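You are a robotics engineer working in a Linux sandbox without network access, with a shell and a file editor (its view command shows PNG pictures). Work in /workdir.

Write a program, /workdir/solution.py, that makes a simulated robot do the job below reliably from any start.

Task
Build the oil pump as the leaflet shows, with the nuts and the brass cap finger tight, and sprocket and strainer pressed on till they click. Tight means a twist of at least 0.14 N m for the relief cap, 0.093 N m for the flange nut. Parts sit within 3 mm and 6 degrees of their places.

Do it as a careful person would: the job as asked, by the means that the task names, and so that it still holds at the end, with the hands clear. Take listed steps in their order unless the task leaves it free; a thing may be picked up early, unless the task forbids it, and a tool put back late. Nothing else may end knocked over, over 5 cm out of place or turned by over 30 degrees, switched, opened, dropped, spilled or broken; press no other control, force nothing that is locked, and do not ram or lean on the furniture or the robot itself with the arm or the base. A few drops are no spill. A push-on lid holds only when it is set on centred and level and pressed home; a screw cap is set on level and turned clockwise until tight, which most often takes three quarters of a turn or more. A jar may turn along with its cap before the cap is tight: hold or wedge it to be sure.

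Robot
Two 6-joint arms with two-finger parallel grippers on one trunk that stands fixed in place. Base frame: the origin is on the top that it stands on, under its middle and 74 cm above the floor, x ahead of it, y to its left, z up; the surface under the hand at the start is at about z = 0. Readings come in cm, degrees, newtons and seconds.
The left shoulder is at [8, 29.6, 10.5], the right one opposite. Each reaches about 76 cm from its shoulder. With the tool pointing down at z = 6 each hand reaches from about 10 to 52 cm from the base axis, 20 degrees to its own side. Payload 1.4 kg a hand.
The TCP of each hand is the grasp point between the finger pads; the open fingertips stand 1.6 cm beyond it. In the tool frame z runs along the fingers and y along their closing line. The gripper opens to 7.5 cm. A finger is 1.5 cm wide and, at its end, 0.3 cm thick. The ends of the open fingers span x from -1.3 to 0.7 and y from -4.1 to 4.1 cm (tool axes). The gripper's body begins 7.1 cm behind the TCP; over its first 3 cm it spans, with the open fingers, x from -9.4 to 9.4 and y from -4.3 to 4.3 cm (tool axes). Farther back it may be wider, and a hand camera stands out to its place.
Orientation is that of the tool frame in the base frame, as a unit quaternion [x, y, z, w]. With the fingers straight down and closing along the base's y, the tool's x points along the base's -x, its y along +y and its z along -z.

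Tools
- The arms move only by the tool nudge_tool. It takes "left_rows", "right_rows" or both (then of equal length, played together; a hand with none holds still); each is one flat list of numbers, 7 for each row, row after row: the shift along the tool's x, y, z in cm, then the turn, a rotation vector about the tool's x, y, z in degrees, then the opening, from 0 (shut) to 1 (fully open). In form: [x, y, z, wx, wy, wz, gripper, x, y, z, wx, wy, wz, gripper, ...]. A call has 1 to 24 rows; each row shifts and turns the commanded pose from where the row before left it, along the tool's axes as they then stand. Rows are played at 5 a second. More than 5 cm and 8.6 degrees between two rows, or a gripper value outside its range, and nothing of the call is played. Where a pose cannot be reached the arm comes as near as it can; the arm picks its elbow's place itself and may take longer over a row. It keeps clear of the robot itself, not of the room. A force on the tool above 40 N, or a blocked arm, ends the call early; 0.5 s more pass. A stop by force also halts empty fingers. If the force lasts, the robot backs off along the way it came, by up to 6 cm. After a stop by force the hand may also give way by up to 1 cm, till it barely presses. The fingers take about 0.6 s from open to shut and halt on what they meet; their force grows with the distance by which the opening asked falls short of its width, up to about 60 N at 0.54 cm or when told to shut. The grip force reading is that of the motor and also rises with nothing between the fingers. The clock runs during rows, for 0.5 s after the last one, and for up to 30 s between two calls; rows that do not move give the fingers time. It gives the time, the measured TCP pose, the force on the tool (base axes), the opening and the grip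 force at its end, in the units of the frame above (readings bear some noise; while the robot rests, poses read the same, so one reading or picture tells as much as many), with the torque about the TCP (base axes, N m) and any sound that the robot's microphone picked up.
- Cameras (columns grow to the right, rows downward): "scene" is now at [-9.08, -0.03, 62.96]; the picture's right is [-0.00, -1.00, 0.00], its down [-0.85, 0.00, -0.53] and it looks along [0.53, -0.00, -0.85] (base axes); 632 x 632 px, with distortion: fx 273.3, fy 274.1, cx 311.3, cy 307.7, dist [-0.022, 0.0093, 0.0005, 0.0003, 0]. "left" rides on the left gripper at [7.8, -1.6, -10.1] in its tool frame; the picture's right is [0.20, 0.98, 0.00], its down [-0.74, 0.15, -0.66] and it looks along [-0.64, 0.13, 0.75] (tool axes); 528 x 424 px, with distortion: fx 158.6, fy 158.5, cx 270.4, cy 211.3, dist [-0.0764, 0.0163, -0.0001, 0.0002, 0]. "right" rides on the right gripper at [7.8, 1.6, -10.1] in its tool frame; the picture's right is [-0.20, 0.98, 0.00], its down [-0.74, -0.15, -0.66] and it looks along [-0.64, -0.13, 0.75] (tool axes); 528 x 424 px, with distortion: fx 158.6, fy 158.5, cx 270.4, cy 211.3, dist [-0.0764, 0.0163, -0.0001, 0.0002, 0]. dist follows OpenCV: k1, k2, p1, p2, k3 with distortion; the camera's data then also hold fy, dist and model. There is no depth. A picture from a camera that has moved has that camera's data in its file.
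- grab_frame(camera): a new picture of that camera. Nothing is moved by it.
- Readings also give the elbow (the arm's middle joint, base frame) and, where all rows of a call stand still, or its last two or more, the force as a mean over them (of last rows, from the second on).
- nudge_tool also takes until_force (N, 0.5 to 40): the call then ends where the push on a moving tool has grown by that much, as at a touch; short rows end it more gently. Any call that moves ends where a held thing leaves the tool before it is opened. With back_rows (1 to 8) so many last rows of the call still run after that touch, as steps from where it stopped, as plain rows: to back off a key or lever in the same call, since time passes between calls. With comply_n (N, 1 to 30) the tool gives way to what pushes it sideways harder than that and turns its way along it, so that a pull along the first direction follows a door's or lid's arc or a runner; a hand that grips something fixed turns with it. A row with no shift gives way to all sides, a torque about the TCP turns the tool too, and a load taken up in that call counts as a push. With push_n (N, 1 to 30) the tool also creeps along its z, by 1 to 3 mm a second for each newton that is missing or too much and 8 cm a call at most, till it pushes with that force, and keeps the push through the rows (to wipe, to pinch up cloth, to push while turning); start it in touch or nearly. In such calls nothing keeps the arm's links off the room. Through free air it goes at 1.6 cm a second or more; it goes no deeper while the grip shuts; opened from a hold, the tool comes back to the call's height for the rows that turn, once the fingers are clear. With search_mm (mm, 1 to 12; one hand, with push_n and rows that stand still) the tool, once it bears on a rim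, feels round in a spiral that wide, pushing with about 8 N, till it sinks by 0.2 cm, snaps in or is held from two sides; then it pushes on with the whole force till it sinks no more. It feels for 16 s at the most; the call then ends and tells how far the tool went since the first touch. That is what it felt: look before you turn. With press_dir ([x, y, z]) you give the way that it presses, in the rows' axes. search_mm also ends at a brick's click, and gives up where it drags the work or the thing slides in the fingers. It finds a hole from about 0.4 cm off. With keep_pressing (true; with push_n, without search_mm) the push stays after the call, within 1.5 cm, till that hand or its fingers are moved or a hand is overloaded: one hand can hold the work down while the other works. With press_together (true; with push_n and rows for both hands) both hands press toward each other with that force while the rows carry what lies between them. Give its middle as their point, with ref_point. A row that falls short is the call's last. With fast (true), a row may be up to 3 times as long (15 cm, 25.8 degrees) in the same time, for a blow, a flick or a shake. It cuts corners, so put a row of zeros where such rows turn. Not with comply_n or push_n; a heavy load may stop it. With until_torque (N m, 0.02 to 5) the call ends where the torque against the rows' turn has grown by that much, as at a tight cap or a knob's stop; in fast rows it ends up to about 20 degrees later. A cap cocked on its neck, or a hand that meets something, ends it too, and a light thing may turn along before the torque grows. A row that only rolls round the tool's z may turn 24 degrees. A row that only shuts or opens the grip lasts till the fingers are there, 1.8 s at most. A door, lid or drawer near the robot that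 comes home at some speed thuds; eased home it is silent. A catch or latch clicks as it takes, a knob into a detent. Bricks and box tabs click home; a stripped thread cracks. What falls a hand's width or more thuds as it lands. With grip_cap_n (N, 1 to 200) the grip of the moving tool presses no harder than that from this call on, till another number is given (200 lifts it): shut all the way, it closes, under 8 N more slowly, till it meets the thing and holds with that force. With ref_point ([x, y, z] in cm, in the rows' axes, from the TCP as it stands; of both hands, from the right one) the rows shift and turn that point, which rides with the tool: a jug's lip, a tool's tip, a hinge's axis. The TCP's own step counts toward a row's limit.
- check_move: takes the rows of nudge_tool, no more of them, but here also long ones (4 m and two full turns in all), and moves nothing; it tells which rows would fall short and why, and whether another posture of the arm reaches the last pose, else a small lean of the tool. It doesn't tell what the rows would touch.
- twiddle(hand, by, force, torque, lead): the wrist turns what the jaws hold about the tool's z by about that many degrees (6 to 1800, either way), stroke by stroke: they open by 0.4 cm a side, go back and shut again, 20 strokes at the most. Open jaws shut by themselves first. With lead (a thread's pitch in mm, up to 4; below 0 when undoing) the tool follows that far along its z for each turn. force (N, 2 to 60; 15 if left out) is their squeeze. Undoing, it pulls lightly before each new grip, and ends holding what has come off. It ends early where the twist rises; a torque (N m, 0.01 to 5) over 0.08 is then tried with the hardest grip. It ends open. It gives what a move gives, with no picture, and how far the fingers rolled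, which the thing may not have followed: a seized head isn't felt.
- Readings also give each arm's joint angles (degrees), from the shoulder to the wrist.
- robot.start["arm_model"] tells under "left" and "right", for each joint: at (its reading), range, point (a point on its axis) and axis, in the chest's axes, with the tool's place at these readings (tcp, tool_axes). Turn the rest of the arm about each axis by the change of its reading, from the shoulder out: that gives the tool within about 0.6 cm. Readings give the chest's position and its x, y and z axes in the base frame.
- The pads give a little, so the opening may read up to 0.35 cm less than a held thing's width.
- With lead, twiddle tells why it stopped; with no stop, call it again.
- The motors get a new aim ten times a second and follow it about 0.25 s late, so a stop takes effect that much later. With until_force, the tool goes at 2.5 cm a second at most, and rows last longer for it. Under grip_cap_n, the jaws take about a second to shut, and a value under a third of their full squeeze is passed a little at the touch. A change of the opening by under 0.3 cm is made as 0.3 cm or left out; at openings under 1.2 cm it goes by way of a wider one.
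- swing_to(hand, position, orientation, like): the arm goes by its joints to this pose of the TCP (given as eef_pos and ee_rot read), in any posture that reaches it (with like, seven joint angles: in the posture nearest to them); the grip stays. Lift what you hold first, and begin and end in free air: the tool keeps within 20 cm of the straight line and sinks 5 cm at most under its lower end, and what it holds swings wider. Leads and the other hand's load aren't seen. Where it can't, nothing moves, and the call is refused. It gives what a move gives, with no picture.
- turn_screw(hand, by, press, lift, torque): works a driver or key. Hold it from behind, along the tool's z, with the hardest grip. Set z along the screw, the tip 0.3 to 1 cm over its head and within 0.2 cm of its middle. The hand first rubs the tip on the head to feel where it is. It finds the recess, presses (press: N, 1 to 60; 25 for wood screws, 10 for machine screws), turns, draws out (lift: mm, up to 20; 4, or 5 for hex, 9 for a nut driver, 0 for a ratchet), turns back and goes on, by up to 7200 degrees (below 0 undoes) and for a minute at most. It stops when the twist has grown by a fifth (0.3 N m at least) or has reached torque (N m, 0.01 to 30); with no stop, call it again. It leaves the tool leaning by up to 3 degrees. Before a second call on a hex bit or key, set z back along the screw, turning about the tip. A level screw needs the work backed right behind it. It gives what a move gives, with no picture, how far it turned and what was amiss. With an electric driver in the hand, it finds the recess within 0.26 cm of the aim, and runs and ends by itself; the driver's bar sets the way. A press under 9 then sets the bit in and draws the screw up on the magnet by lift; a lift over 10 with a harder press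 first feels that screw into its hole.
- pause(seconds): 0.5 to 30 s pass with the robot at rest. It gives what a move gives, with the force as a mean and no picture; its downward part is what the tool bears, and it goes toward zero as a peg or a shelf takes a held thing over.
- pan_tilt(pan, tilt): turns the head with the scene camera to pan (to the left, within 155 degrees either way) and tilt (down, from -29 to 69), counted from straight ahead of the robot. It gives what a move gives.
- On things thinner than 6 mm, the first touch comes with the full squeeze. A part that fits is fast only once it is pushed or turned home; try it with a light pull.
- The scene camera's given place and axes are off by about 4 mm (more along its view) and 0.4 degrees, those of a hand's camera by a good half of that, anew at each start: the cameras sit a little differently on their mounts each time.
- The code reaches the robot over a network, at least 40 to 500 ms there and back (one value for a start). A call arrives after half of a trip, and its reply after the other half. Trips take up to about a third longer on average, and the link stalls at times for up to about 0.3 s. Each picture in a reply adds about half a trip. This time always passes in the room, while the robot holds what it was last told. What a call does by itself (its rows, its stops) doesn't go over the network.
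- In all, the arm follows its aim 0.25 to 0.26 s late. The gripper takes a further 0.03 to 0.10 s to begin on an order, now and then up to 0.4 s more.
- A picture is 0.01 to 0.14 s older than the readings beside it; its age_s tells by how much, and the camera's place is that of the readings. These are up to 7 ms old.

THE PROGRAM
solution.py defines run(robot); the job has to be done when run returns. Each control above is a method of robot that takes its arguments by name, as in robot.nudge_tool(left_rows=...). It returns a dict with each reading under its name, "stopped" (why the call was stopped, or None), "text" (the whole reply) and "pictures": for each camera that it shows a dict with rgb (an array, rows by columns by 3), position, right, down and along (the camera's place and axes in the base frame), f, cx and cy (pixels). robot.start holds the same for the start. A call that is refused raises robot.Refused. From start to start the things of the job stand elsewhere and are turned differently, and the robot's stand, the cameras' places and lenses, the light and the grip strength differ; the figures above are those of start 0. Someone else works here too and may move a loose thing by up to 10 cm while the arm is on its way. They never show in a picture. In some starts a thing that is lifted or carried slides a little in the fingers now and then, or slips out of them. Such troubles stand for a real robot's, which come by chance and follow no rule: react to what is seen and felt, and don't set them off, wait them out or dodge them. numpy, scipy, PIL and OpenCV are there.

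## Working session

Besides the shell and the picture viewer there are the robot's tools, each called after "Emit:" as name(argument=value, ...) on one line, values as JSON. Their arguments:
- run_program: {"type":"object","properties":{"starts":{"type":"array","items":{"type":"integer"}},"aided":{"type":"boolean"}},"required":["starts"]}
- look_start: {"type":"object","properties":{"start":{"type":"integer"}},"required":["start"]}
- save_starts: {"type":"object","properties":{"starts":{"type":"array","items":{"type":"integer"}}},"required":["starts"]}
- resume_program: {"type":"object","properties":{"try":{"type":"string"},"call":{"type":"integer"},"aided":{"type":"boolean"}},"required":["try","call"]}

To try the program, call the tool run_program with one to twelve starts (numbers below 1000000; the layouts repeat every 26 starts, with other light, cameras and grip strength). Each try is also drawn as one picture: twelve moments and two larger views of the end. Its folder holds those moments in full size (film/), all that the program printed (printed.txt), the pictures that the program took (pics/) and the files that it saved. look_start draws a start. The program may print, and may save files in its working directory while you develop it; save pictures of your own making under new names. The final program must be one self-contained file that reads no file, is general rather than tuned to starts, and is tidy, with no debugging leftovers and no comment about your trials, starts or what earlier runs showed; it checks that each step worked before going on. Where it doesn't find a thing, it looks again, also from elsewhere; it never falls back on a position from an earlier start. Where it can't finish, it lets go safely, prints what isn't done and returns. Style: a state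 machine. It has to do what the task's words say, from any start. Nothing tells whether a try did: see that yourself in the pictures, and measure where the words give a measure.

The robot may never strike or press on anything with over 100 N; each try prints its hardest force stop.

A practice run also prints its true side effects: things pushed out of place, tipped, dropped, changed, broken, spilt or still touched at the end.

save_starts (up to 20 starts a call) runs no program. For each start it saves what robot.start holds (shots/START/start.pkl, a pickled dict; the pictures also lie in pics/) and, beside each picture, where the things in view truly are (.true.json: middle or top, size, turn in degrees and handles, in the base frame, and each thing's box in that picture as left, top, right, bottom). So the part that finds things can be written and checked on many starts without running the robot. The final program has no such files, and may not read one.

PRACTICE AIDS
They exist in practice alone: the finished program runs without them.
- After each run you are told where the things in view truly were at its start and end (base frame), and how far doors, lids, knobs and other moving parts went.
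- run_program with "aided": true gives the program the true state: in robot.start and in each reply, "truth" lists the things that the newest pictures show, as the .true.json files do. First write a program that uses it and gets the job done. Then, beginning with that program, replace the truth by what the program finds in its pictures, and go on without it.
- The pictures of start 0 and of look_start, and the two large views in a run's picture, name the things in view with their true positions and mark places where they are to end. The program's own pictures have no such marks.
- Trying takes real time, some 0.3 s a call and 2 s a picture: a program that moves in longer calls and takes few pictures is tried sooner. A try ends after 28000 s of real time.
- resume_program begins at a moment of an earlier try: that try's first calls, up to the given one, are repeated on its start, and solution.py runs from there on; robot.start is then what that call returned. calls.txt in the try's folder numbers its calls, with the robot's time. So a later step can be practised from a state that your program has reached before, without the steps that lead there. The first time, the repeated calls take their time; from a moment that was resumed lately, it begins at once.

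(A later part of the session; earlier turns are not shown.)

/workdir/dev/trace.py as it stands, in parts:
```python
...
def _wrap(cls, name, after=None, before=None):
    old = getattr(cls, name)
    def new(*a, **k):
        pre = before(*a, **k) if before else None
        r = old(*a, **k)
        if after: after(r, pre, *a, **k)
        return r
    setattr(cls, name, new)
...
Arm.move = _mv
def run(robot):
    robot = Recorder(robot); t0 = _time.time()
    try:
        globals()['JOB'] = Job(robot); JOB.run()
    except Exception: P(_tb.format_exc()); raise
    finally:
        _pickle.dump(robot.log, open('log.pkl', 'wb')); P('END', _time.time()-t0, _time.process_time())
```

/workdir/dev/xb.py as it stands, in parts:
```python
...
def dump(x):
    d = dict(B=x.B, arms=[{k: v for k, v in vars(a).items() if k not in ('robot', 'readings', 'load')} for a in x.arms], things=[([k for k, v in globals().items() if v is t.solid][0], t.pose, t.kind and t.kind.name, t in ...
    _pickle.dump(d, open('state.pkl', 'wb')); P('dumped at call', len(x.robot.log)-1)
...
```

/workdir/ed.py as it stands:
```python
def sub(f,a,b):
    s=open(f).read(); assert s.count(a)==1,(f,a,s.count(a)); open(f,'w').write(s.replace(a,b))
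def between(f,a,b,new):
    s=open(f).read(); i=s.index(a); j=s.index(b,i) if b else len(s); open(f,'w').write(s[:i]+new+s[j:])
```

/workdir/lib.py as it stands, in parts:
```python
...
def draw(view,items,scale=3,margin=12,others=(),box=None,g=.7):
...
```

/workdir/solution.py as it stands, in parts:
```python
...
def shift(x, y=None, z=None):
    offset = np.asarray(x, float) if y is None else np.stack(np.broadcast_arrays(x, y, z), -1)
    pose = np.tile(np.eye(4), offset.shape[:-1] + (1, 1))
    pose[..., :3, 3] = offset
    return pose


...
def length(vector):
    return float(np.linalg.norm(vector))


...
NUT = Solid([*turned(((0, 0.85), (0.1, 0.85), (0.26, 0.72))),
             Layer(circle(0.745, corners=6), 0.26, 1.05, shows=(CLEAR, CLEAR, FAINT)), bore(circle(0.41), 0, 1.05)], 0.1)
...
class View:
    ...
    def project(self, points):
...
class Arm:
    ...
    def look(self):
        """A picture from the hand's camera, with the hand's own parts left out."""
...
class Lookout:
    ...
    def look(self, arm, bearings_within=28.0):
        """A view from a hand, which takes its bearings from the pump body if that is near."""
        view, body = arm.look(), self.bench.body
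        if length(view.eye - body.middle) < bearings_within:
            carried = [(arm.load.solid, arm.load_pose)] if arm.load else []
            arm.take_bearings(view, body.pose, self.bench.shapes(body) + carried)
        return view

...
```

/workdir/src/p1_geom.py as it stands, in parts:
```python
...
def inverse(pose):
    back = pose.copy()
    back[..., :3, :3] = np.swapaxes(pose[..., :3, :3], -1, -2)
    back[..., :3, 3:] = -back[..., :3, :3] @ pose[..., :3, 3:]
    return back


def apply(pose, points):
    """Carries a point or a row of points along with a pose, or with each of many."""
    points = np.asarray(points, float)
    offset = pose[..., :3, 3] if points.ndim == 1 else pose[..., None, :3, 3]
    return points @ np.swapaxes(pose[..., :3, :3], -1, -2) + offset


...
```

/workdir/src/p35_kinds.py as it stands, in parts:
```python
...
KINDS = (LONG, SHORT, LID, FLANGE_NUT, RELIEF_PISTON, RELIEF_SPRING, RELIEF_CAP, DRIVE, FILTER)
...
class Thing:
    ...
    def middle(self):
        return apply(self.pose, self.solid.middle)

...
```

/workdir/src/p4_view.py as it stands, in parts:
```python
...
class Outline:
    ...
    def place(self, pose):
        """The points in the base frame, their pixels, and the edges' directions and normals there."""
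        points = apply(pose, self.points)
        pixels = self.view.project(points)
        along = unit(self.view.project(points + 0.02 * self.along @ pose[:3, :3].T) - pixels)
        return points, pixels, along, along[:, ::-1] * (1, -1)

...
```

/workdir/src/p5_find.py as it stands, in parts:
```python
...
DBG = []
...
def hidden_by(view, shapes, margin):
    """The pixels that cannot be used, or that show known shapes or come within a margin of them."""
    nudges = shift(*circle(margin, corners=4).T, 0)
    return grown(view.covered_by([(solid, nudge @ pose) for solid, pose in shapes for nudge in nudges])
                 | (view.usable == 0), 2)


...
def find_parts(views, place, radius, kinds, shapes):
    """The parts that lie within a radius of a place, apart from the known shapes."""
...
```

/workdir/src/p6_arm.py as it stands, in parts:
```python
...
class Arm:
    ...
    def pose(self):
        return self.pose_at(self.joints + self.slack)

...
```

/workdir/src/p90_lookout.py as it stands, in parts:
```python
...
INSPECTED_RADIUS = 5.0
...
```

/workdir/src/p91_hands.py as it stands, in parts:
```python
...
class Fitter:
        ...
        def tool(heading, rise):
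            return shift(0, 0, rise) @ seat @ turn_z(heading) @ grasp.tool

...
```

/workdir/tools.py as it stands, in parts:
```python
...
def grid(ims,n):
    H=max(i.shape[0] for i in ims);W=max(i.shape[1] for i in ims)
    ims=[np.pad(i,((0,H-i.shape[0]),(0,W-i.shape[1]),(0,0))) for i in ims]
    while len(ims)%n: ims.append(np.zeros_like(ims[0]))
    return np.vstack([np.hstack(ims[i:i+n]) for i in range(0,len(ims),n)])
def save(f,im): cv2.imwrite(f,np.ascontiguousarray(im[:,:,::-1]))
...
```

```bash
cd /workdir; ls runs/019_start2; wc runs/019_start*/trace.txt; tail -qn1 runs/019_start*/trace.txt; grep -v "bear \|stroke\|bearings" runs/019_start9/trace.txt | cut -c1-210 | head -90
```

```text
calls.txt
film
film.png
log.pkl
pics
printed.txt
solution.py
trace.txt
  302  3962 23350 runs/019_start13/trace.txt
  336  4335 25694 runs/019_start2/trace.txt
  290  3783 22204 runs/019_start6/trace.txt
  259  2784 17300 runs/019_start9/trace.txt
 1187 14864 88548 total
[830 1141] END 995.31 107.37
[953 1294] END 1148.1 118.99
[926 1246] END 1073.56 119.6
[735 1216] END 967.97 262.43
[0 0] == GET_READY long shaft gear
[35 44]   body [39.22, -5.56] -90.13 [[-0.0, 0.0, 0.0, 1.9, 0.7, 0.2, 0.8, -0.4, -0.3, 0.0, -0.8], [0.6, -0.1, -0.2, -1.6, 0.9, -1.8, -0.2, -0.9, -0.4, -0.0, -0.7]]
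[35 44] == SEARCH long shaft gear
[42 54]   inspect [28.0, -10.0] right [('long shaft gear', [27.49, -10.03, 3.69], 0, 0.63)]
[46 60]   inspect [26.0, -4.0] right [('flange nut', [26.7, -3.26, 0.53], 0, 0.59)]
[50 66]   inspect [26.0, 4.0] right [('short shaft gear', [25.8, 3.67, 2.4], 0, 0.63)]
[54 72]   inspect [38.0, 8.0] right [('flange nut', [38.96, 9.21, 0.52], 0, 0.51)]
[59 82]   inspect [51.0, 9.0] left [('pump cover', [51.8, 10.27, 1.11], 0, 0.76)]
[63 89]   inspect [35.0, 22.0] left [('oil strainer', [37.81, 21.56, 2.28], 91, 0.8)]
[67 96]   inspect [27.0, 26.0] left [('drive sprocket', [26.83, 28.44, 0.72], 0, 0.64)]
[71 104]   inspect [16.0, -17.0] left [('flange nut', [16.9, -17.66, 0.53], 0, 0.76)]
[76 114]   inspect [34.0, -20.0] right [('relief cap', [34.19, -19.64, 1.43], 0, 0.63)]
[80 120]   inspect [54.0, -23.0] right [('relief spring', [54.17, -23.11, 1.3], 0, 0.75)]
[84 125]   inspect [51.0, -39.0] right []
[86 129]   inspect [41.0, -6.0] right []
[88 133]   inspect [13.0, -38.0] right []
[90 137]   inspect [55.0, -6.0] right []
[93 144]   inspect [13.0, 42.0] left []
[95 147]   inspect [41.0, 26.0] left []
[98 153]   inspect [41.0, -54.0] right []
[102 159]   inspect [55.0, -22.0] right [('relief spring', [54.11, -23.2, 1.3], 0, 0.76)]
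[104 164]   inspect [13.0, -54.0] right []
[109 173]   inspect [55.0, 10.0] left [('pump cover', [51.78, 10.24, 1.11], 0, 0.7)]
[112 182]   inspect [13.0, 26.0] right []
[115 189]   inspect [55.0, -54.0] right []
[117 192]   inspect [41.0, -22.0] right []
[121 198]   inspect [41.0, 10.0] right [('flange nut', [39.04, 9.18, 0.53], 0, 0.64)]
[123 202]   inspect [41.0, -38.0] right []
[127 210]   inspect [13.0, -22.0] right [('flange nut', [16.61, -17.44, 0.53], 0, 0.59)]
[131 215]   inspect [27.0, -6.0] right [('short shaft gear', [27.47, -9.99, 2.38], 0, 0.61), ('flange nut', [26.68, -3.24, 0.53], 0, 0.58)]
[134 223]   inspect [55.0, 26.0] left []
[139 231]   inspect [55.0, -38.0] right [('relief piston', [50.93, -38.59, 2.1], 0, 0.47)]
[142 236]   inspect [41.0, 42.0] left []
[145 241]   inspect [27.0, -22.0] right []
[147 244]   inspect [27.0, 10.0] right []
[150 250]   inspect [27.0, 42.0] left []
[152 253]   inspect [55.0, 42.0] left []
[156 258]   inspect [27.0, 26.0] left [('drive sprocket', [26.9, 28.43, 0.73], 0, 0.65)]
[158 264]   inspect [13.0, -6.0] left []
[160 266]   inspect [13.0, 10.0] left []
[163 271]   inspect [27.0, -38.0] right []
[165 273]   inspect [27.0, -54.0] right []
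[165 273] !! SETBACK Setback the long shaft gear is not to be found []
[165 273] == RECOVER long shaft gear
[168 276] == SEARCH long shaft gear
[173 283]   inspect [41.0, -6.0] right []
[175 287]   inspect [13.0, -38.0] right []
[180 295]   inspect [55.0, 10.0] left [('pump cover', [51.79, 10.21, 1.1], 0, 0.69)]
[183 304]   inspect [55.0, -6.0] right []
[186 309]   inspect [41.0, 26.0] left []
[188 313]   inspect [13.0, 42.0] left []
[192 320]   inspect [27.0, -6.0] left [('flange nut', [26.81, -3.3, 0.53], 0, 0.7)]
[196 326]   inspect [41.0, 10.0] left [('flange nut', [39.0, 9.27, 0.53], 0, 0.73)]
[201 335]   inspect [55.0, -22.0] right [('relief spring', [54.19, -23.1, 1.29], 0, 0.76)]
[203 338]   inspect [41.0, -22.0] right []
[207 343]   inspect [51.0, -39.0] right []
[211 350]   inspect [27.0, -3.0] right [('flange nut', [26.77, -3.27, 0.53], 0, 0.62)]
[215 356]   inspect [17.0, -17.0] right [('flange nut', [16.62, -17.56, 0.52], 0, 0.64)]
[219 361]   inspect [27.0, -10.0] right [('long shaft gear', [27.57, -10.05, 3.69], 0, 0.65)]
[223 369]   inspect [34.0, -20.0] right [('relief cap', [34.2, -19.64, 1.43], 0, 0.62)]
[227 375]   inspect [26.0, 4.0] right [('short shaft gear', [25.81, 3.66, 2.4], 0, 0.64)]
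[231 382]   inspect [39.0, 9.0] right [('flange nut', [38.99, 9.24, 0.53], 0, 0.57)]
[236 392]   inspect [27.0, 28.0] left [('drive sprocket', [26.81, 28.51, 0.73], 0, 0.64)]
[240 399]   inspect [52.0, 10.0] left [('pump cover', [51.8, 10.36, 1.11], 0, 0.75)]
[245 409]   inspect [54.0, -23.0] right [('relief spring', [54.17, -23.07, 1.3], 0, 0.75)]
[250 417]   inspect [38.0, 22.0] left [('oil strainer', [37.65, 21.68, 2.33], 92, 0.77)]
[254 424]   inspect [27.0, 26.0] left [('drive sprocket', [26.79, 28.54, 0.72], 0, 0.64)]
[257 432]   inspect [13.0, -54.0] right []
[259 435]   inspect [41.0, -54.0] right []
[262 442]   inspect [13.0, 26.0] right []
[265 448]   inspect [55.0, -54.0] right []
[269 458]   inspect [13.0, -22.0] right [('flange nut', [16.6, -17.43, 0.53], 0, 0.57)]
[271 463]   inspect [41.0, -38.0] right []
[275 467]   inspect [55.0, -38.0] right [('relief piston', [50.87, -38.58, 2.1], 0, 0.48)]
[275 467] == INSPECT long shaft gear
[279 477]   inspect [28.0, -10.0] right [('long shaft gear', [27.52, -10.0, 3.69], 0, 0.63)]
[279 477]   grasp right lean 7.5 w 1.4 3.2 merit 5.65 q [44.0, 9.0, 111.0, 51.0, 90.0, 11.0] [39.0, 37.0, 69.0, 65.0, 90.0, 9.0] to [39.22, -3.96, 1.2]
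[279 477] == TAKE long shaft gear
[288 489] !! SETBACK Setback the grip on the long shaft gear reads 2.23 cm instead of 1.4 cm ['take:1676']
[288 489] == RECOVER long shaft gear
[291 492] == SEARCH long shaft gear
[291 492] == INSPECT long shaft gear
[295 498]   inspect [28.0, -10.0] right [('long shaft gear', [27.52, -9.99, 3.69], 0, 0.66)]
[295 498]   grasp right lean 7.5 w 1.4 3.2 merit 5.63 q [44.0, 9.0, 111.0, 51.0, 89.0, 2.0] [39.0, 37.0, 69.0, 65.0, 90.0, 8.0] to [39.22, -3.96, 1.2]
[295 498] == TAKE long shaft gear
[305 511]   took [0.63, 0.63, 0.63, 0.63, 0.56] 1.3 slip [0.09, 0.0, 0.17]
[305 511] == SET_IN long shaft gear
[307 515]    inhand [0.66, 0.67, 0.67] 1.33 [0.02, -0.02, 0.0, 0.06, 0.09, -1.15]
[317 522]    inhand [0.62, 0.63, 0.63] 1.33 [0.02, 0.0, -0.01, -0.06, 0.09, -0.63]
[332 535]    lowered [0.01, 0.01, 0.32] -> [0.1, 0.01, -2.33, 1.15, -1.33, 0.29] [2.1, 1.4, 7.3, -0.01]
```

```bash
cd /workdir; grep -v "bear \|stroke\|bearings\|\] right \[\]\|\] left \[\]" runs/019_start9/trace.txt | cut -c1-190 | awk -F'[][ ]' '$2>332 && $2<520' | grep -v "inspect.*\(nut\|cap\|cover\|spring\|sprocket\|strainer\|piston\)" | head -60; ls runs/019_start9/pics | head -5
```

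```text
[333 535]    inhand [0.6, 0.61, 0.62] 1.33 [0.01, -0.01, -0.02, -0.02, 0.06, -0.34]
[333 535]    height 1.17 1.09 ('T', [39.0, -3.5, 4.9], 58.0, 1)
[333 535] == LET_GO long shaft gear
[336 538] == CHECK long shaft gear
[337 538]    seated [0.6, 0.59] (234, 1.15, [0.0, -0.01, -0.05, 0.08, -0.02, 0.02]) ('T', [39.0, -3.4, 4.9], 58.0, 0)
[337 538] == SEARCH short shaft gear
[337 538] == INSPECT short shaft gear
[341 545]   inspect [26.0, 4.0] right [('short shaft gear', [25.87, 3.67, 2.39], 0, 0.62)]
[341 545]   grasp right lean 7.5 w 1.4 3.2 merit 4.57 q [61.0, 30.0, 81.0, 59.0, 89.0, -0.0] [35.0, 32.0, 76.0, 63.0, 90.0, 9.0] to [39.21, -7.16, 1.2]
[341 545] == TAKE short shaft gear
[350 556]   took [0.61, 0.61, 0.61, 0.61, 0.61] 1.28 slip [-0.01, -0.0, 0.09]
[350 556] == SET_IN short shaft gear
[351 558] STOP stopped in row 4 (right hand): the held thing left the tool; the commanded pose is now the measured one
[351 558] !! SETBACK Setback the right arm: stopped in row 4 (right hand): the held thing left the tool; the commanded pose is now the measured one ['set_in:1769', 'travel:1355', 'follow:113
[351 558] == RECOVER short shaft gear
[354 561] == SEARCH short shaft gear
[361 571]   inspect [29.0, 2.0] right [('short shaft gear', [29.38, 1.9, 2.19], 133, 0.4)]
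[361 571] == INSPECT short shaft gear
[366 584]   inspect [29.0, 2.0] left [('long shaft gear', [30.6, 1.6, 1.78], 89, 0.51)]
[366 584] !! SETBACK Setback there is no short shaft gear to be gripped where it was seen []
[366 584] == RECOVER short shaft gear
[369 590] == SEARCH short shaft gear
[410 656]   inspect [31.0, 2.0] right [('short shaft gear', [29.49, 2.12, 1.86], 90, 0.45)]
[471 765] == INSPECT short shaft gear
[475 772]   inspect [29.0, 2.0] right [('long shaft gear', [30.54, 1.66, 1.81], 91, 0.4)]
[475 772] !! SETBACK Setback there is no short shaft gear to be gripped where it was seen []
[475 772] == RECOVER short shaft gear
[478 779] == SEARCH short shaft gear
[518 849]   inspect [31.0, 2.0] left [('long shaft gear', [30.57, 1.56, 1.79], 89, 0.51)]
000_left.json
000_left.png
000_right.json
000_right.png
000_scene.json
```

```bash
cd /workdir; grep -n "" runs/019_start6/trace.txt | sed -n '/== TAKE relief piston/,$p' | cut -d: -f2- | cut -c1-200 | head -64
```

```text
[717 983] == TAKE relief piston
[727 996]   took [0.41, 0.43, 0.41, 0.43, 0.44] 0.47 slip [0.08, 0.0, 0.03]
[727 996] == SET_IN relief piston
[729 1000]    inhand [0.56, 0.57, 0.57] 0.47 [-0.03, 0.0, -0.01, 0.01, -0.02, -0.0]
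[736 1007]    inhand [0.6, 0.61, 0.6] 0.47 [0.01, -0.01, -0.0, 0.04, 0.16, -0.01]
[751 1021]    lowered [-0.03, -0.06, 0.27] -> [0.04, -0.04, -3.06, 0.47, -0.82, -0.14] [0.9, 0.1, 7.3, -0.04]
[752 1021]    inhand [0.18, 0.18, 0.0] 0.47 [0.01, 0.0, 0.0, -0.0, -0.0, 0.0]
[752 1021]    height 2.57 2.51 ('T', [39.0, -12.2, 4.7], 38.0, 1)
[752 1021] == LET_GO relief piston
[755 1025] == CHECK relief piston
[756 1025]    seated [0.58, 0.59] (50, 2.53, [-0.0, 0.0, -0.08, -0.01, -0.03, -0.0]) ('T', [39.0, -12.2, 4.7], 38.0, 1)
[756 1025] == SEARCH relief spring
[756 1025] == INSPECT relief spring
[760 1031]   inspect [22.0, -18.0] right [('relief spring', [22.18, -18.04, 1.3], 0, 0.79)]
[760 1031]   grasp right lean 7.5 w 1.2 3.0 merit 5.09 q [37.0, -10.0, 135.0, 48.0, 90.0, 11.0] [28.0, 27.0, 82.0, 65.0, 89.0, 2.0] to [40.1, -12.57, 4.6]
[760 1031] == TAKE relief spring
[769 1043]   took [0.75, 0.75, 0.75, 0.76, 0.76] 1.15 slip [0.01, 0.0, -0.01]
[769 1043] == SET_IN relief spring
[771 1046]    inhand [0.77, 0.79, 0.79] 1.15 [-0.01, -0.03, -0.01, 0.07, -0.03, -0.01]
[778 1052]    inhand [0.76, 0.77, 0.77] 1.15 [0.02, -0.01, 0.0, 0.01, 0.16, -0.0]
[788 1062]    lowered [0.0, 0.0, 0.3] -> [0.05, 0.0, -2.39, 0.46, -0.97, -0.26] [1.4, 1.2, 8.4, 0.01]
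[789 1062]    inhand [0.6, 0.61, 0.6] 1.15 [0.01, 0.0, 0.01, -0.01, -0.02, 0.0]
[789 1062]    height 4.48 4.41 ('T', [38.9, -12.3, 6.0], 42.0, 1)
[789 1062] == LET_GO relief spring
[792 1066] == CHECK relief spring
[793 1066]    seated [0.64, 0.65] (85, 4.37, [-0.01, -0.01, -0.23, 0.03, -0.03, 0.0]) ('T', [38.9, -12.2, 5.9], 42.0, 2)
[793 1066] == SEARCH relief cap
[793 1066] == INSPECT relief cap
[797 1072]   inspect [49.0, -22.0] right [('relief cap', [49.14, -21.77, 1.42], 0, 0.71)]
[797 1072]   grasp right lean 7.5 w 2.63 4.43 merit 5.57 q [12.0, 41.0, 71.0, 62.0, 86.0, -23.0] [28.0, 27.0, 83.0, 64.0, 89.0, 2.0] to [40.1, -12.57, 4.83]
[797 1072] == TAKE relief cap
[805 1083]   took [0.79, 0.79, 0.79, 0.79, 0.67] 2.55 slip [0.02, 0.0, 0.01]
[805 1083] == SET_IN relief cap
[807 1085]    inhand [0.77, 0.78, 0.78] 2.55 [-0.04, -0.01, -0.02, 0.01, -0.08, 0.13]
[817 1094]    inhand [0.79, 0.81, 0.8] 2.55 [-0.01, -0.01, 0.01, 0.03, -0.01, 0.06]
[826 1103]    lowered [-0.04, -0.07, 0.01] -> [-0.02, -0.06, -0.33, 0.36, -0.29, 0.06] [-1.5, 0.1, 9.0, -0.03]
[827 1103]    inhand [0.78, 0.78, 0.78] 2.55 [-0.01, -0.0, 0.01, 0.01, -0.02, 0.03]
[827 1103]    height 5.45 5.36 ('T', [38.9, -12.3, 7.1], -90.0, 0)
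[827 1103] == LET_GO relief cap
[829 1106] HEARD thud
[830 1108] == SCREW relief cap
[832 1112]    seated [0.23, 0.28] None ('T', [54.9, 3.9, 1.4], -38.0, 90)
[837 1119] !! SETBACK Setback the relief cap is not on its thread ['screw:1825']
[837 1119] == RECOVER relief cap
[840 1122] == SCREW relief cap
[842 1125]    seated [0.27, 0.27] None ('T', [54.9, 3.9, 1.4], -38.0, 90)
[847 1133] !! SETBACK Setback the relief cap is not on its thread ['screw:1825']
[847 1133] == RECOVER relief cap
[850 1136] == SCREW relief cap
[852 1140]    seated [0.26, 0.25] None ('T', [54.9, 3.9, 1.4], -38.0, 90)
[857 1147] !! SETBACK Setback the relief cap is not on its thread ['screw:1825']
[857 1147] == RECOVER relief cap
[860 1151] == SCREW relief cap
[862 1154]    seated [0.29, 0.24] None ('T', [54.9, 3.9, 1.4], -38.0, 90)
[866 1160] !! SETBACK Setback the relief cap is not on its thread ['screw:1825']
[866 1160] == RECOVER relief cap
[869 1164] == SCREW relief cap
[871 1166]    seated [0.26, 0.23] None ('T', [54.9, 3.9, 1.4], -38.0, 90)
[875 1173] !! SETBACK Setback the relief cap is not on its thread ['screw:1825']
[875 1173] == RECOVER relief cap
[878 1176] == SCREW relief cap
[880 1179]    seated [0.28, 0.28] None ('T', [54.9, 3.9, 1.4], -38.0, 90)
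[883 1185] !! SETBACK Setback the relief cap is not on its thread ['screw:1825']
[883 1185] == RECOVER relief cap
```

```bash
cd /workdir; python3 - <<'E'
import pickle,numpy as np
for s in (6,9):
    L=pickle.load(open(f'runs/019_start{s}/log.pkl','rb'))
    for i,(n,kw,o,p) in enumerate(L):
        if 'grip_cap_n' in kw and kw['grip_cap_n'] in (60,40,20):
            h='left' if 'left_rows' in kw else 'right'
            if s==9 or i<500: print(s,i,kw['grip_cap_n'],L[i-1][2][h+'_grip_width'],o[h+'_grip_width'],o[h+'_gripper_force'],round(o['t']-L[i-1][2]['t'],2),'next',L[i+1][2][h+'_grip_width'])
E
for s in 2 13; do sed -n '/== SET_IN relief cap/,/== CHECK relief cap/p' runs/019_start$s/trace.txt | grep -v inhand | cut -c1-170; done
```

```text
6 98 60.0 3.2 1.32 49.9 1.1 next 1.32
6 143 60.0 3.2 2.23 49.7 1.1 next 2.23
6 159 60.0 3.23 1.3 50.0 1.1 next 1.3
6 208 60.0 4.17 2.35 50.0 1.1 next 2.35
6 256 40 3.1 1.6 38.6 1.4 next 1.6
6 272 40 3.1 1.2 37.9 1.3 next 1.2
6 389 60 2.35 1.23 49.9 1.1 next 1.2
6 407 40 3.05 1.2 38.0 1.6 next 1.2
9 288 60.0 3.16 2.23 51.3 1.0 next 2.23
9 304 60.0 3.22 1.3 51.1 1.0 next 1.3
9 349 60.0 3.16 1.28 51.3 1.0 next 1.28
[770 1049] == SET_IN relief cap
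[787 1066]    lowered [0.02, 0.0, 0.27] -> [0.11, -0.02, -0.62, -0.64, -0.71, -0.24] [2.2, -2.2, 8.1, -0.04]
[788 1066]    height 5.16 5.07 ('T', [36.6, 2.7, 6.7], -165.0, 0)
[788 1066] == LET_GO relief cap
[791 1070] == SCREW relief cap
[793 1075]    seated [0.82, 0.82] (132, 5.22, [0.03, -0.04, 0.06, 0.1, -0.03, 0.3]) ('T', [36.6, 2.7, 6.7], -165.0, 0)
[799 1084]    stroke fast  -147 w 2.58 2.6 tq -0.03 [2.5, -4.3, 4.4, 0.09] [-0.22, -0.25, 0.45]
[805 1094]    stroke fast  -180 w 2.58 2.58 tq -0.04 [2.2, -2.8, 3.5, 0.1] [-0.05, -0.12, 0.22]
[808 1098]    seated [0.85, 0.87] (132, 5.08, [-0.03, -0.01, -0.0, -0.02, -0.0, 1.89]) ('T', [36.6, 2.7, 6.6], -130.0, 0)
[812 1106]    stroke fast  180 w 2.58 2.58 tq -0.01 [3.9, -6.0, 4.0, 0.12] [-0.12, -0.22, 0.38]
[818 1117]    stroke fast  180 w 2.58 2.58 tq -0.05 [-1.7, 2.6, 0.3, 0.06] [-0.11, -0.16, 0.07]
[821 1120]    seated [0.9, 0.9] (114, 4.93, [-0.02, -0.03, 0.0, 0.19, 0.02, 1.72]) ('T', [36.6, 2.7, 6.4], -130.0, 0)
[825 1129]    stroke fast  180 w 2.6 2.58 tq -0.03 [-2.2, 2.0, 1.1, 0.1] [-0.04, -0.1, 0.15]
[831 1139]    stroke fast  180 w 2.58 2.58 tq -0.01 [1.0, -2.1, 3.2, 0.12] [-0.09, -0.14, 0.31]
[834 1143]    seated [0.87, 0.87] (132, 4.78, [-0.03, -0.02, 0.0, -0.02, -0.01, 1.22]) ('T', [36.6, 2.7, 6.3], -131.0, 0)
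[838 1151]    stroke slow STOP -35 w 2.55 2.55 tq -0.03 [0.9, -1.6, 0.8, -0.04] [0.0, 0.0, 0.0]
[840 1153] == CHECK relief cap
[670 929] == SET_IN relief cap
[687 948]    lowered [0.07, -0.03, 0.34] -> [0.0, 0.06, -0.41, -0.07, -0.85, -0.02] [0.0, 0.0, 11.9, 0.03]
[688 948]    height 5.37 5.31 ('T', [28.8, 32.8, 7.0], 15.0, 1)
[688 948] == LET_GO relief cap
[691 952] == SCREW relief cap
[693 955]    seated [0.22, 0.22] None ('T', [28.6, 32.5, 6.9], -10.0, 12)
[698 963]    stroke fast  -156 w 2.89 2.89 tq 0.11 [0.7, -1.2, 1.3, 0.11] [0.02, -0.11, 0.14]
[704 974]    stroke fast  180 w 2.89 2.89 tq -0.04 [3.9, 1.2, 3.9, 0.1] [0.05, -0.15, 0.21]
[707 977]    seated [0.82, 0.82] (126, 5.06, [-0.04, -0.02, -0.16, 0.14, 0.04, -22.55]) ('T', [29.0, 32.8, 6.6], 16.0, 0)
[710 984]    stroke fast  -158 w 2.59 2.59 tq -0.03 [1.7, 0.6, 2.6, 0.1] [0.09, -0.04, 0.17]
[717 995]    stroke fast  -180 w 2.59 2.59 tq 0.02 [-2.5, -0.5, 2.6, 0.09] [0.04, -0.11, 0.16]
[720 998]    seated [0.79, 0.79] (122, 4.92, [-0.04, -0.02, 0.0, -0.17, -0.01, 1.22]) ('T', [29.0, 32.8, 6.4], 38.0, 0)
[724 1006]    stroke fast  180 w 2.59 2.59 tq 0.01 [3.8, -0.7, 2.8, 0.09] [0.08, -0.1, 0.15]
[730 1016]    stroke fast  180 w 2.59 2.59 tq 0.05 [-0.5, -0.1, 1.4, 0.07] [0.03, -0.12, 0.2]
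[733 1019]    seated [0.75, 0.75] (117, 4.82, [-0.03, -0.03, 0.04, 0.03, 0.01, 1.27]) ('T', [29.0, 32.8, 6.3], 38.0, 0)
[737 1028]    stroke slow STOP -49 w 2.55 2.55 tq 0.01 [0.5, 0.4, 0.7, -0.04] [0.0, 0.0, 0.0]
[739 1030] == CHECK relief cap
```

```bash
cd /workdir; cat tools.py | head -40; sed -n 1,60p lib.py; ls runs/019_start9/pics | wc -l; sed -n 284,293p runs/019_start9/calls.txt | cut -c1-200
```

```text
import numpy as np, cv2, json, pickle, glob
def loadpic(f):
    c=json.load(open(f[:-4]+'.json')); c['rgb']=cv2.imread(f)[:,:,::-1].copy()
    for k in ('position','right','down','along','dist'): c[k]=np.array(c[k],float)
    return c
def proj(c,P):
    R=np.array([c['right'],c['down'],c['along']]); X=(P-c['position'])@R.T
    z=np.maximum(X[...,2],1e-3);x=X[...,0]/z;y=X[...,1]/z;r2=x*x+y*y;k1,k2,p1,p2,k3=c['dist']
    g=1+k1*r2+k2*r2*r2
    return np.stack([c['f']*(x*g+2*p1*x*y+p2*(r2+2*x*x))+c['cx'],c['fy']*(y*g+p1*(r2+2*y*y)+2*p2*x*y)+c['cy']],-1)
def rect(c,o,u,v,w,h,res):
    a,b=np.meshgrid((np.arange(int(w/res))+.5)*res-w/2,(np.arange(int(h/res))+.5)*res-h/2)
    P=np.array(o)+a[...,None]*np.array(u)+b[...,None]*np.array(v)
    m=proj(c,P).astype(np.float32)
    return cv2.remap(c['rgb'],m[...,0],m[...,1],cv2.INTER_CUBIC)
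def grid(ims,n):
    H=max(i.shape[0] for i in ims);W=max(i.shape[1] for i in ims)
    ims=[np.pad(i,((0,H-i.shape[0]),(0,W-i.shape[1]),(0,0))) for i in ims]
    while len(ims)%n: ims.append(np.zeros_like(ims[0]))
    return np.vstack([np.hstack(ims[i:i+n]) for i in range(0,len(ims),n)])
def save(f,im): cv2.imwrite(f,np.ascontiguousarray(im[:,:,::-1]))
from scipy.spatial.transform import Rotation as Rot
np.set_printoptions(suppress=True,linewidth=200)
def views(run):
    L=pickle.load(open(f'runs/{run}/log.pkl','rb'));out=[]
    for n,kw,o,P in L:
        if 'left_eef_pos' in o: last=o
        for k,c in P.items():
            if 'png' in c: c['rgb']=cv2.imdecode(c.pop('png'),1)
            out.append((k,c,last))
    return out
def gam(im,g=.7): return (255*(im/255)**g).astype(np.uint8)
import glob
from tools import *
for f in sorted(glob.glob('/workdir/src/p[0-9]*.py')):
    exec(compile(open(f).read(),f,'exec'))
def draw(view,items,scale=3,margin=12,others=(),box=None,g=.7):
    px=[]
    for i,(s,T) in enumerate(items):
        o=Outline(view,s,T,[it for j,it in enumerate(items) if j!=i]+list(others)); px.append(o.place(T)[1])
    allp=np.vstack(px)
    H,W=view.rgb.shape[:2]
    if box is None:
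        if len(allp)==0: allp=np.array([[0,0],[W,H]])
        lo=np.maximum(allp.min(0)-margin,0).astype(int);hi=np.minimum(allp.max(0)+margin,[W,H]).astype(int)
    else: lo,hi=np.maximum(np.array(box[:2]),0).astype(int),np.minimum(np.array(box[2:]),[W,H]).astype(int)
    if scale>20: scale=scale/max(hi-lo)
    im=cv2.resize(gam(view.rgb[lo[1]:hi[1],lo[0]:hi[0]],g),None,fx=scale,fy=scale,interpolation=cv2.INTER_CUBIC)
    cols=[(255,0,0),(0,255,255),(255,255,0),(255,0,255),(0,255,0)]
    for i,p in enumerate(px):
        for u in (p-lo+.5)*scale-.5: cv2.circle(im,(int(round(u[0]*8)),int(round(u[1]*8))),6,cols[i%5],-1,cv2.LINE_AA,3)
    return im if H==632 else im[::-1,::-1].copy()
from scipy.spatial import cKDTree
def bundle(build,P,free,obs,rounds=(3,2,2,1.5,1.5),verbose=True):
    """obs: list of dict(view,pose,doubt,pivot,expected,others,key)"""
    P=dict(P)
    for reach in rounds:
        M={}
        for key in {k for o in obs for k in o.get('keys',[None])}:
            bb=(lambda p: build(p,key)) if key is not None else build
            S=bb(P);D=[]
            for k in free:
                S2=bb({**P,k:P[k]+.02})
                d,i=cKDTree(np.c_[S2.points,S2.along*2,S2.faces[0]*.2]).query(np.c_[S.points,S.along*2,S.faces[0]*.2])
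                e=S2.points[i]-S.points;e-=S2.along[i]*np.sum(e*S2.along[i],1)[:,None];e/=.02
                e[np.linalg.norm(e,axis=1)>2]=0;D.append(e)
            M[key]=S,np.stack(D,-1)
        H=np.eye(len(free))*100;g=np.zeros(len(free));sup=[]
        for o in obs:
            vs=o.get('views') or [o['view']];SD=[M[k] for k in o.get('keys',[None]*len(vs))]
            f=fit([x[0] for x in SD],o['pose'],vs,o['doubt'],o.get('pivot'),o.get('others',()),reaches=(reach+1,reach),expected=o['expected']);o['pose']=f.pose;o['support']=f.support;sup.append(f.support)
            ols=[(Outline(v,S,f.pose,o.get('others',())),D) for v,(S,D) in zip(vs,SD)];ols=[x for x in ols if len(x[0].index)>4]
            if not ols: continue
            pts,gain,way,w,DD=(np.concatenate(c) for c in zip(*[ol.measure(f.pose,reach)+(D[ol.index],) for ol,D in ols]))
            w=w/(1+(way/(.4*reach))**2)**2
            pv=o.get('pivot'); pv=shift(o['expected'][:3,3]) if pv is None else pv
            gl=gain@pv[:3,:3];A=np.c_[gl,np.radians(np.cross(apply(inverse(pv),pts),gl))];B=np.einsum('ni,nik->nk',gain@f.pose[:3,:3],DD)
            K=np.diag(1/np.square(o['doubt']));st=inverse(pv)@f.pose@inverse(o['expected'])@pv;st=np.r_[st[:3,3],turn_of(st)]
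            Haa=A.T@(A*w[:,None])+K;Hab=A.T@(B*w[:,None])
            H+=B.T@(B*w[:,None])-Hab.T@np.linalg.solve(Haa,Hab);g+=B.T@(w*way)-Hab.T@np.linalg.solve(Haa,A.T@(w*way)-K@st)
        st=np.linalg.solve(H,g)
        for k,s in zip(free,st): P[k]=round(float(P[k]+np.clip(s,-.2,.2)),3)
        if verbose: print(reach,np.mean(sup).round(3),np.abs(st).max().round(3),end=' | ')
    print()
    return P
def toolpose(o,h):
    T=shift(o[h+'_eef_pos']);T[:3,:3]=Rot.from_quat(o[h+'_ee_rot']).as_matrix();return T
def mount0(h):
    sg=1 if h=='right' else -1
    T=shift(7.8,1.6*sg,-10.1);r=unit([-.203*sg,.979,0]);a=unit([-.643,-.1333*sg,.7543]);T[:3,:3]=Rot.from_matrix(np.c_[r,np.cross(a,r),a]).as_matrix();return T
def calib_mount(h,V):
    vs=[];ss=[]
608
284 486.1 s nudge_tool
285 486.8 s nudge_tool
286 487.6 s nudge_tool
287 488.4 s nudge_tool
288 489.4 s nudge_tool
289 490.1 s nudge_tool
290 491.1 s nudge_tool
291 492.5 s nudge_tool
292 495.7 s nudge_tool
293 495.7 s grab_frame
```

```bash
cd /workdir; cat > tmp/e.py <<'E'
from ed import *
sub('dev/trace.py',"def run(robot):",'''LOOKS = []
def _sn(solid): return next(k for k, v in globals().items() if v is solid)
def _note(v, _, a):
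    b = JOB.bench; fr = [f.name for f in _tb.extract_stack() if f.name not in ('new', '_note', 'look')][-2:]
    LOOKS.append(dict(call=len(REC.log)-1, pic=sum(bool(l[3]) for l in REC.log)-1, arm=a.name, width=a.width, mount=a.mount, pose=v.pose, by=fr, todo=len(JOB.to_do), joints=a.joints,
        fixed=[(_sn(t.solid), t.pose) for t in b.fixed+b.feet], loose=[(_sn(t.solid), t.pose) for t in b.loose], load=a.load and (_sn(a.load.solid), a.load.pose)))
_wrap(Arm, 'look', _note)
_wrap(Arm, 'take_bearings', lambda r, _, a, v, *x: LOOKS[-1].update(pose=v.pose, bearings=r))
def run(robot):''')
sub('dev/trace.py',"_pickle.dump(robot.log, open('log.pkl', 'wb'));","_pickle.dump(robot.log, open('log.pkl', 'wb')); _pickle.dump(LOOKS, open('looks.pkl', 'wb'));")
E
PYTHONPATH=. python3 tmp/e.py
cat > dev/replay.py <<'E'
"""replay.py RUN : runs that try's program against its logged replies (writes looks.pkl into the run folder)."""
import os,sys,pickle,cv2,shutil; os.environ['OMP_NUM_THREADS']=os.environ['OPENBLAS_NUM_THREADS']='1'
class Stop(BaseException): pass
class Robot:
    class Refused(Exception): pass
    def __init__(s,d,stop=None):
        s.d=d;s.L=pickle.load(open(d+'/log.pkl','rb'));s.i=s.p=0;s.stop=stop;s.start=s.next('start')
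    def next(s,name):
        if s.i==s.stop: raise Stop
        n,kw,o,P=s.L[s.i];s.i+=1;assert n==name,(s.i-1,n,name)
        if 'refused' in o: raise s.Refused(o['refused'])
        o=dict(o,pictures={c:dict(p,rgb=cv2.imread(f'{s.d}/pics/{s.p:03d}_{c}.png')[:,:,::-1].copy()) for c,p in P.items()});s.p+=bool(P)
        return o
    def __getattr__(s,n): return lambda **k: s.next(n)
def load(run):
    d='/workdir/runs/'+run;src=open(d+'/solution.py').read().split('import pickle as _pickle')[0]+open('/workdir/dev/trace.py').read()
    os.makedirs('/workdir/tmp/rp_'+run,exist_ok=True);os.chdir('/workdir/tmp/rp_'+run);G={'__name__':'builtins'};exec(compile(src,'sol','exec'),G);return d,G
if __name__=='__main__':
    for run in sys.argv[1:]:
        d,G=load(run);G['run'](Robot(d));shutil.copy('looks.pkl',d)
E
cat >> lib.py <<'E'
@lru_cache(None)
def runlog(run): return pickle.load(open(f'/workdir/runs/{run}/log.pkl','rb'))
@lru_cache(None)
def looks(run): return pickle.load(open(f'/workdir/runs/{run}/looks.pkl','rb'))
def look_at(run,call): return next(l for l in looks(run) if l['call']>=call)
def shp(items): return [(globals()[n],p) for n,p in items]
def view_of(run,l):
    p=dict(runlog(run)[l['call']][3][l['arm']],rgb=cv2.imread(f"/workdir/runs/{run}/pics/{l['pic']:03d}_{l['arm']}.png")[:,:,::-1].copy())
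    class R:
        def grab_frame(s,camera): return {'pictures':{camera:p}}
    a=Arm(R(),{**runlog(run)[0][2],l['arm']+'_grip_width':l['width']},l['arm']);a.mount=l['mount'];v=a.look();v.pose=l['pose'];return v
def truth_at(run,call):
    return next(o['truth'] for n,k,o,p in runlog(run)[call::-1] if 'truth' in o)
def around(v,point,r=5,size=300,items=(),others=()):
    c=v.project(np.array(point,float));w=max(12,r*v.focal[0]/length(point-v.eye))*1.2
    return draw(v,list(items) or [(NUT,shift(500,0,0))],size,box=(*(c-w),*(c+w)),others=others)
E
(python3 dev/replay.py 019_start9 019_start2 > tmp/a.log 2>&1 &  python3 dev/replay.py 019_start6 019_start13 > tmp/b.log 2>&1; wait); tail -n3 tmp/a.log tmp/b.log
```

```text
==> tmp/a.log <==
    o=dict(o,pictures={c:dict(p,rgb=cv2.imread(f'{s.d}/pics/{s.p:03d}_{c}.png')[:,:,::-1].copy()) for c,p in P.items()});s.p+=bool(P)
                                    ~~~~~~~~~~~~~~~~~~~~~~~~~~~~~~~~~~~~~~~~~~~^^^^^^^^^^
TypeError: 'NoneType' object is not subscriptable

==> tmp/b.log <==
    o=dict(o,pictures={c:dict(p,rgb=cv2.imread(f'{s.d}/pics/{s.p:03d}_{c}.png')[:,:,::-1].copy()) for c,p in P.items()});s.p+=bool(P)
                                    ~~~~~~~~~~~~~~~~~~~~~~~~~~~~~~~~~~~~~~~~~~~^^^^^^^^^^
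TypeError: 'NoneType' object is not subscriptable
```

```bash
cd /workdir; ls runs/019_start9/pics/*.png | sed 's/.*\///' | awk 'NR<12 || NR>296' | tr '\n' ' '; python3 - <<'E'
import pickle,collections
L=pickle.load(open('runs/019_start9/log.pkl','rb'))
print(collections.Counter((l[0],tuple(l[3])) for l in L))
print([(i,l[0],list(l[3])) for i,l in enumerate(L[:20]) if l[3]])
print(L[3][2]['text'], L[3][3])
E
cat tmp/rp_019_start9/trace.txt | tail -3; du -sh runs/019_start9; df -h . | tail -1
```

```text
000_left.png 000_right.png 000_scene.png 003_right.png 005_right.png 007_right.png 013_left.png 015_left.png 017_left.png 023_scene.png 025_scene.png 773_left.png 775_left.png 777_left.png 779_left.png 781_left.png 783_left.png 786_right.png 788_right.png Counter({('nudge_tool', ()): 426, ('grab_frame', ('right',)): 193, ('grab_frame', ('left',)): 100, ('pan_tilt', ()): 8, ('grab_frame', ('scene',)): 8, ('start', ('scene', 'right', 'left')): 1})
[(0, 'start', ['scene', 'right', 'left']), (3, 'grab_frame', ['right']), (5, 'grab_frame', ['right']), (7, 'grab_frame', ['right']), (11, 'grab_frame', ['left']), (13, 'grab_frame', ['left']), (15, 'grab_frame', ['left'])]
taken {'right': {'position': array([ 16.13, -28.36,  23.54]), 'right': array([ 0.1973,  0.9803, -0.0156]), 'down': array([ 0.7976, -0.1513,  0.5839]), 'along': array([ 0.57  , -0.1277, -0.8116]), 'f': 158.6, 'cx': 270.4, 'cy': 211.3, 'fy': 158.5, 'dist': array([-0.0764,  0.0163, -0.0001,  0.0002,  0.    ]), 'model': 'radial', 'age_s': 0.088}}
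TypeError: 'NoneType' object is not subscriptable

[2 3] END 0.01 0.8
102M	runs/019_start9
/dev/vda        252G  3.9G   78G   5% /
```

```bash
cd /workdir; cat > tmp/e.py <<'E'
from ed import *
sub('dev/replay.py',"s.i=s.p=0;","s.N=sorted({int(f.split('_')[0]) for f in os.listdir(d+'/pics')});s.i=s.p=0;")
sub('dev/replay.py',"{s.p:03d}","{s.N[s.p]:03d}")
sub('lib.py',"{l['pic']:03d}","{picnums(run)[l['pic']]:03d}")
sub('lib.py',"def look_at(run","@lru_cache(None)\ndef picnums(run): return sorted({int(f.split('/')[-1].split('_')[0]) for f in glob.glob(f'/workdir/runs/{run}/pics/*.png')})\ndef look_at(run")
E
PYTHONPATH=. python3 tmp/e.py
(python3 dev/replay.py 019_start9 019_start2 > tmp/a.log 2>&1 &  python3 dev/replay.py 019_start6 019_start13 > tmp/b.log 2>&1; wait); tail -n3 tmp/a.log tmp/b.log; ls runs/019*/looks.pkl
```

```text
==> tmp/a.log <==
Setback in SEARCH: the short shaft gear is not to be found
Not done: short shaft gear, pump cover, flange nut, flange nut, flange nut, relief piston, relief spring, relief cap, drive sprocket, oil strainer
The pump is built.

==> tmp/b.log <==
Not done: relief cap, drive sprocket, oil strainer
Setback in TAKE: the left arm: a move fell short
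The pump is built.
runs/019_start13/looks.pkl
runs/019_start2/looks.pkl
runs/019_start6/looks.pkl
runs/019_start9/looks.pkl
```

```bash
cd /workdir; cat > tmp/v.py <<'E'
from lib import *
ims=[]
for run,c in (('019_start9',288),('019_start9',304),('019_start6',143),('019_start6',256)):
    l=[l for l in looks(run) if l['call']<c][-1]; v=view_of(run,l); tool=v.pose@inverse(l['mount'])
    ims.append(around(v,apply(tool,(0,0,2.5)),3.5,330))
    L=runlog(run);h=l['arm']
    for i in range(l['call'],c+3): o=L[i][2]; print(i,L[i][0][:5],o.get(h+'_eef_pos'),o.get(h+'_contact_force'),o.get(h+'_grip_width'),[ (t['centre'],t['yaw'],t['tilt']) for t in o.get('truth',[]) if length(np.array(t['centre'][:2])-tool[:2,3])<3])
    print()
save('tmp/v.png',grid(ims,4))
E
PYTHONPATH=. python3 tmp/v.py
```

```text
Traceback (most recent call last):
  File "/workdir/tmp/v.py", line 1, in <module>
    from lib import *
  File "/workdir/lib.py", line 2, in <module>
    from tools import *
  File "/workdir/tools.py", line 1, in <module>
    import numpy as np, cv2, json, pickle, glob
ModuleNotFoundError: No module named 'cv2'
```

```bash
cd /workdir; python3 - < tmp/v.py
```

```text
283 grab_ None None None [([27.4, -9.5, 3.7], 69.0, 0)]
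284 nudge [27.16, -8.69, 5.43] [0.1, -2.0, 1.1] 3.16 [([27.4, -9.5, 3.7], 69.0, 0)]
285 nudge [27.2, -8.73, 5.37] [1.2, 0.6, 0.0] 3.16 [([27.4, -9.5, 3.7], 69.0, 0)]
286 nudge [27.2, -8.73, 5.3] [2.4, 1.4, 2.1] 3.16 [([27.4, -9.5, 3.7], 69.0, 0)]
287 nudge [27.24, -8.82, 5.29] [1.5, 1.0, 1.7] 3.16 [([27.4, -9.5, 3.7], 69.0, 0)]
288 nudge [27.28, -8.81, 5.33] [-1.1, -0.1, 1.5] 2.23 [([27.3, -9.5, 3.7], 69.0, 1)]
289 nudge [27.3, -8.68, 5.38] [-0.6, -0.5, -0.3] 2.23 [([27.4, -9.5, 3.7], 69.0, 0)]
290 nudge [27.31, -8.64, 5.37] [0.7, -0.4, 0.2] 3.22 [([27.4, -9.5, 3.7], 69.0, 0)]

299 grab_ None None None [([27.4, -9.5, 3.7], 69.0, 0)]
300 nudge [27.19, -8.63, 5.39] [1.3, 0.1, 1.3] 3.22 [([27.4, -9.5, 3.7], 69.0, 0)]
301 nudge [27.16, -8.64, 5.37] [3.6, 2.9, 1.2] 3.22 [([27.4, -9.5, 3.7], 69.0, 0)]
302 nudge [27.24, -8.7, 5.35] [0.9, 2.5, 3.9] 3.22 [([27.3, -9.4, 3.7], 69.0, 1)]
303 nudge [27.12, -8.74, 5.36] [0.3, 0.3, 3.1] 3.22 [([27.3, -9.5, 3.7], 69.0, 1)]
304 nudge [27.12, -8.75, 5.41] [0.7, -0.8, 1.5] 1.3 [([27.4, -9.5, 3.7], 70.0, 1)]
305 nudge [26.59, -9.28, 6.32] [-1.0, -0.2, -3.1] 1.3 [([26.8, -10.1, 4.6], 70.0, 2)]
306 nudge [38.96, -2.72, 10.24] [3.4, 3.3, 0.3] 1.33 []

138 grab_ None None None [([40.3, 10.0, 2.4], 151.0, 0)]
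139 nudge [39.82, 9.61, 5.94] [-0.6, 0.3, 1.3] 3.2 [([40.3, 10.0, 2.4], 151.0, 0)]
140 nudge [39.89, 9.49, 5.54] [-0.6, -0.2, 0.5] 3.2 [([40.3, 9.9, 2.4], 151.0, 1)]
141 nudge [39.92, 9.64, 5.57] [2.0, -1.4, 0.3] 3.2 [([40.3, 9.9, 2.4], 151.0, 0)]
142 nudge [39.91, 9.69, 5.57] [2.4, -1.5, 1.7] 3.2 [([40.3, 10.0, 2.4], 151.0, 0)]
143 nudge [39.95, 9.7, 5.56] [-0.1, -0.8, 0.5] 2.23 [([40.3, 10.1, 2.4], 157.0, 0)]
144 nudge [39.93, 9.64, 5.56] [-0.5, 0.3, 0.0] 2.23 [([40.3, 10.1, 2.4], 157.0, 0)]
145 nudge [39.9, 9.6, 5.57] [1.3, -1.4, 0.4] 3.23 [([40.3, 10.1, 2.4], 157.0, 0)]

252 grab_ None None None [([27.0, -8.5, 0.6], 60.0, 0)]
253 nudge [26.05, -9.27, 2.84] [-0.6, 0.4, 0.3] 3.1 [([27.0, -8.5, 0.6], 60.0, 0)]
254 nudge [25.95, -9.29, 2.56] [0.8, 0.1, 0.2] 3.1 [([27.0, -8.5, 0.6], 60.0, 0)]
255 nudge [26.06, -9.16, 2.43] [3.8, -5.8, 0.7] 3.1 [([27.0, -8.5, 0.6], 60.0, 0)]
256 nudge [25.95, -9.12, 2.39] [1.9, -4.5, -0.1] 1.6 [([26.9, -8.4, 0.6], 68.0, 0)]
257 nudge [25.91, -9.12, 2.44] [-1.2, 1.7, -1.1] 1.6 [([26.9, -8.3, 0.6], 68.0, 1)]
258 nudge [25.91, -9.13, 2.44] [-0.4, 1.4, -0.3] 2.6 [([26.9, -8.3, 0.6], 68.0, 0)]
```

```bash
cd /workdir; cat > dev/idf.py <<'E'
import sys; sys.path.insert(0,'/workdir')
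import lib
from lib import *
def case(run,call,place,kinds=KINDS,show=True):
    ls=[l for l in looks(run) if l['call']<=call and l['by'][-1]=='inspect'][-2:]
    if ls[1]['call']-ls[0]['call']>4 or length(ls[0]['pose'][:2,3]-place[:2])>25: ls=ls[1:]
    vs=[view_of(run,l) for l in ls]; DBG.clear(); place=np.array([*place[:2],1.2]); sh=shp(ls[-1]['fixed'])
    ps=find_parts(vs,place,INSPECTED_RADIUS,kinds,sh)
    if show: print(run,call,[(p.kind.name,p.middle.round(1),round(p.support,2)) for p in ps]); print('   ',sorted([d for d in DBG if d],key=lambda d:-d[-1])[:5])
    ims=[around(v,place,5,260,[p.shape for p in ps],sh) for v in vs]
    v=vs[0];old=v.rgb;m=hidden_by(v,sh,.35);v.rgb=(np.array([(150,150,150),(220,180,0),(255,0,0),(0,60,0)],np.uint8)[v.foreground]//(1+m[...,None])).astype(np.uint8);ims.append(around(v,place,5,260));v.rgb=old
    return ims
if __name__=='__main__':
    a=sys.argv[1:];ims=[]
    for i in range(0,len(a),4): ims+=case(a[i],int(a[i+1]),np.array([float(a[i+2]),float(a[i+3])]))
    save('/workdir/tmp/v.png',grid(ims,6))
E
python3 dev/idf.py 019_start9 84 51 -39 019_start9 131 27 -6 019_start9 366 29 2 019_start9 361 29 2
```

```text
019_start9 84 []
    [('relief piston', 0, 1.0, [0.37, 0.39], 253, 1.9), ('relief piston', 90, 0.91, [0.32, 0.2], 293, -1.1)]
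019_start9 131 [('short shaft gear', array([ 27.5, -10. ,   2.4]), 0.61), ('flange nut', array([26.7, -3.2,  0.5]), 0.58)]
    [('long shaft gear', 0, 0.94, [0.63, 0.59], 582, 24.3), ('short shaft gear', 0, 0.98, [0.62, 0.59], 551, 24.3), ('short shaft gear', 133, 1.0, [0.43, 0.41], 516, 9.3), ('short shaft gear', 49, 1.0, [0.39, 0.36], 625, 7.1), ('flange nut', 0, 0.99, [0.56, 0.6], 252, 6.7)]
019_start9 366 [('long shaft gear', array([30.6,  1.6,  1.8]), 0.51)]
    [('long shaft gear', 90, 0.9, [0.52, 0.49], 506, 12.7), ('long shaft gear', 90, 0.88, [0.52, 0.49], 522, 12.6), ('long shaft gear', 109, 0.96, [0.46, 0.47], 452, 10.2), ('long shaft gear', 109, 0.95, [0.47, 0.33], 438, 6.1), ('short shaft gear', 90, 1.0, [0.37, 0.35], 557, 5.1)]
019_start9 361 [('short shaft gear', array([29.4,  1.9,  2.2]), 0.4)]
    [('short shaft gear', 133, 1.0, [0.47, 0.34], 510, 7.4), ('short shaft gear', 49, 0.99, [0.41, 0.36], 550, 6.9), ('short shaft gear', 133, 1.0, [0.46, 0.29], 492, 5.2), ('short shaft gear', 49, 0.99, [0.4, 0.31], 600, 4.4), ('long shaft gear', 90, 0.93, [0.39, 0.33], 522, 3.9)]
```

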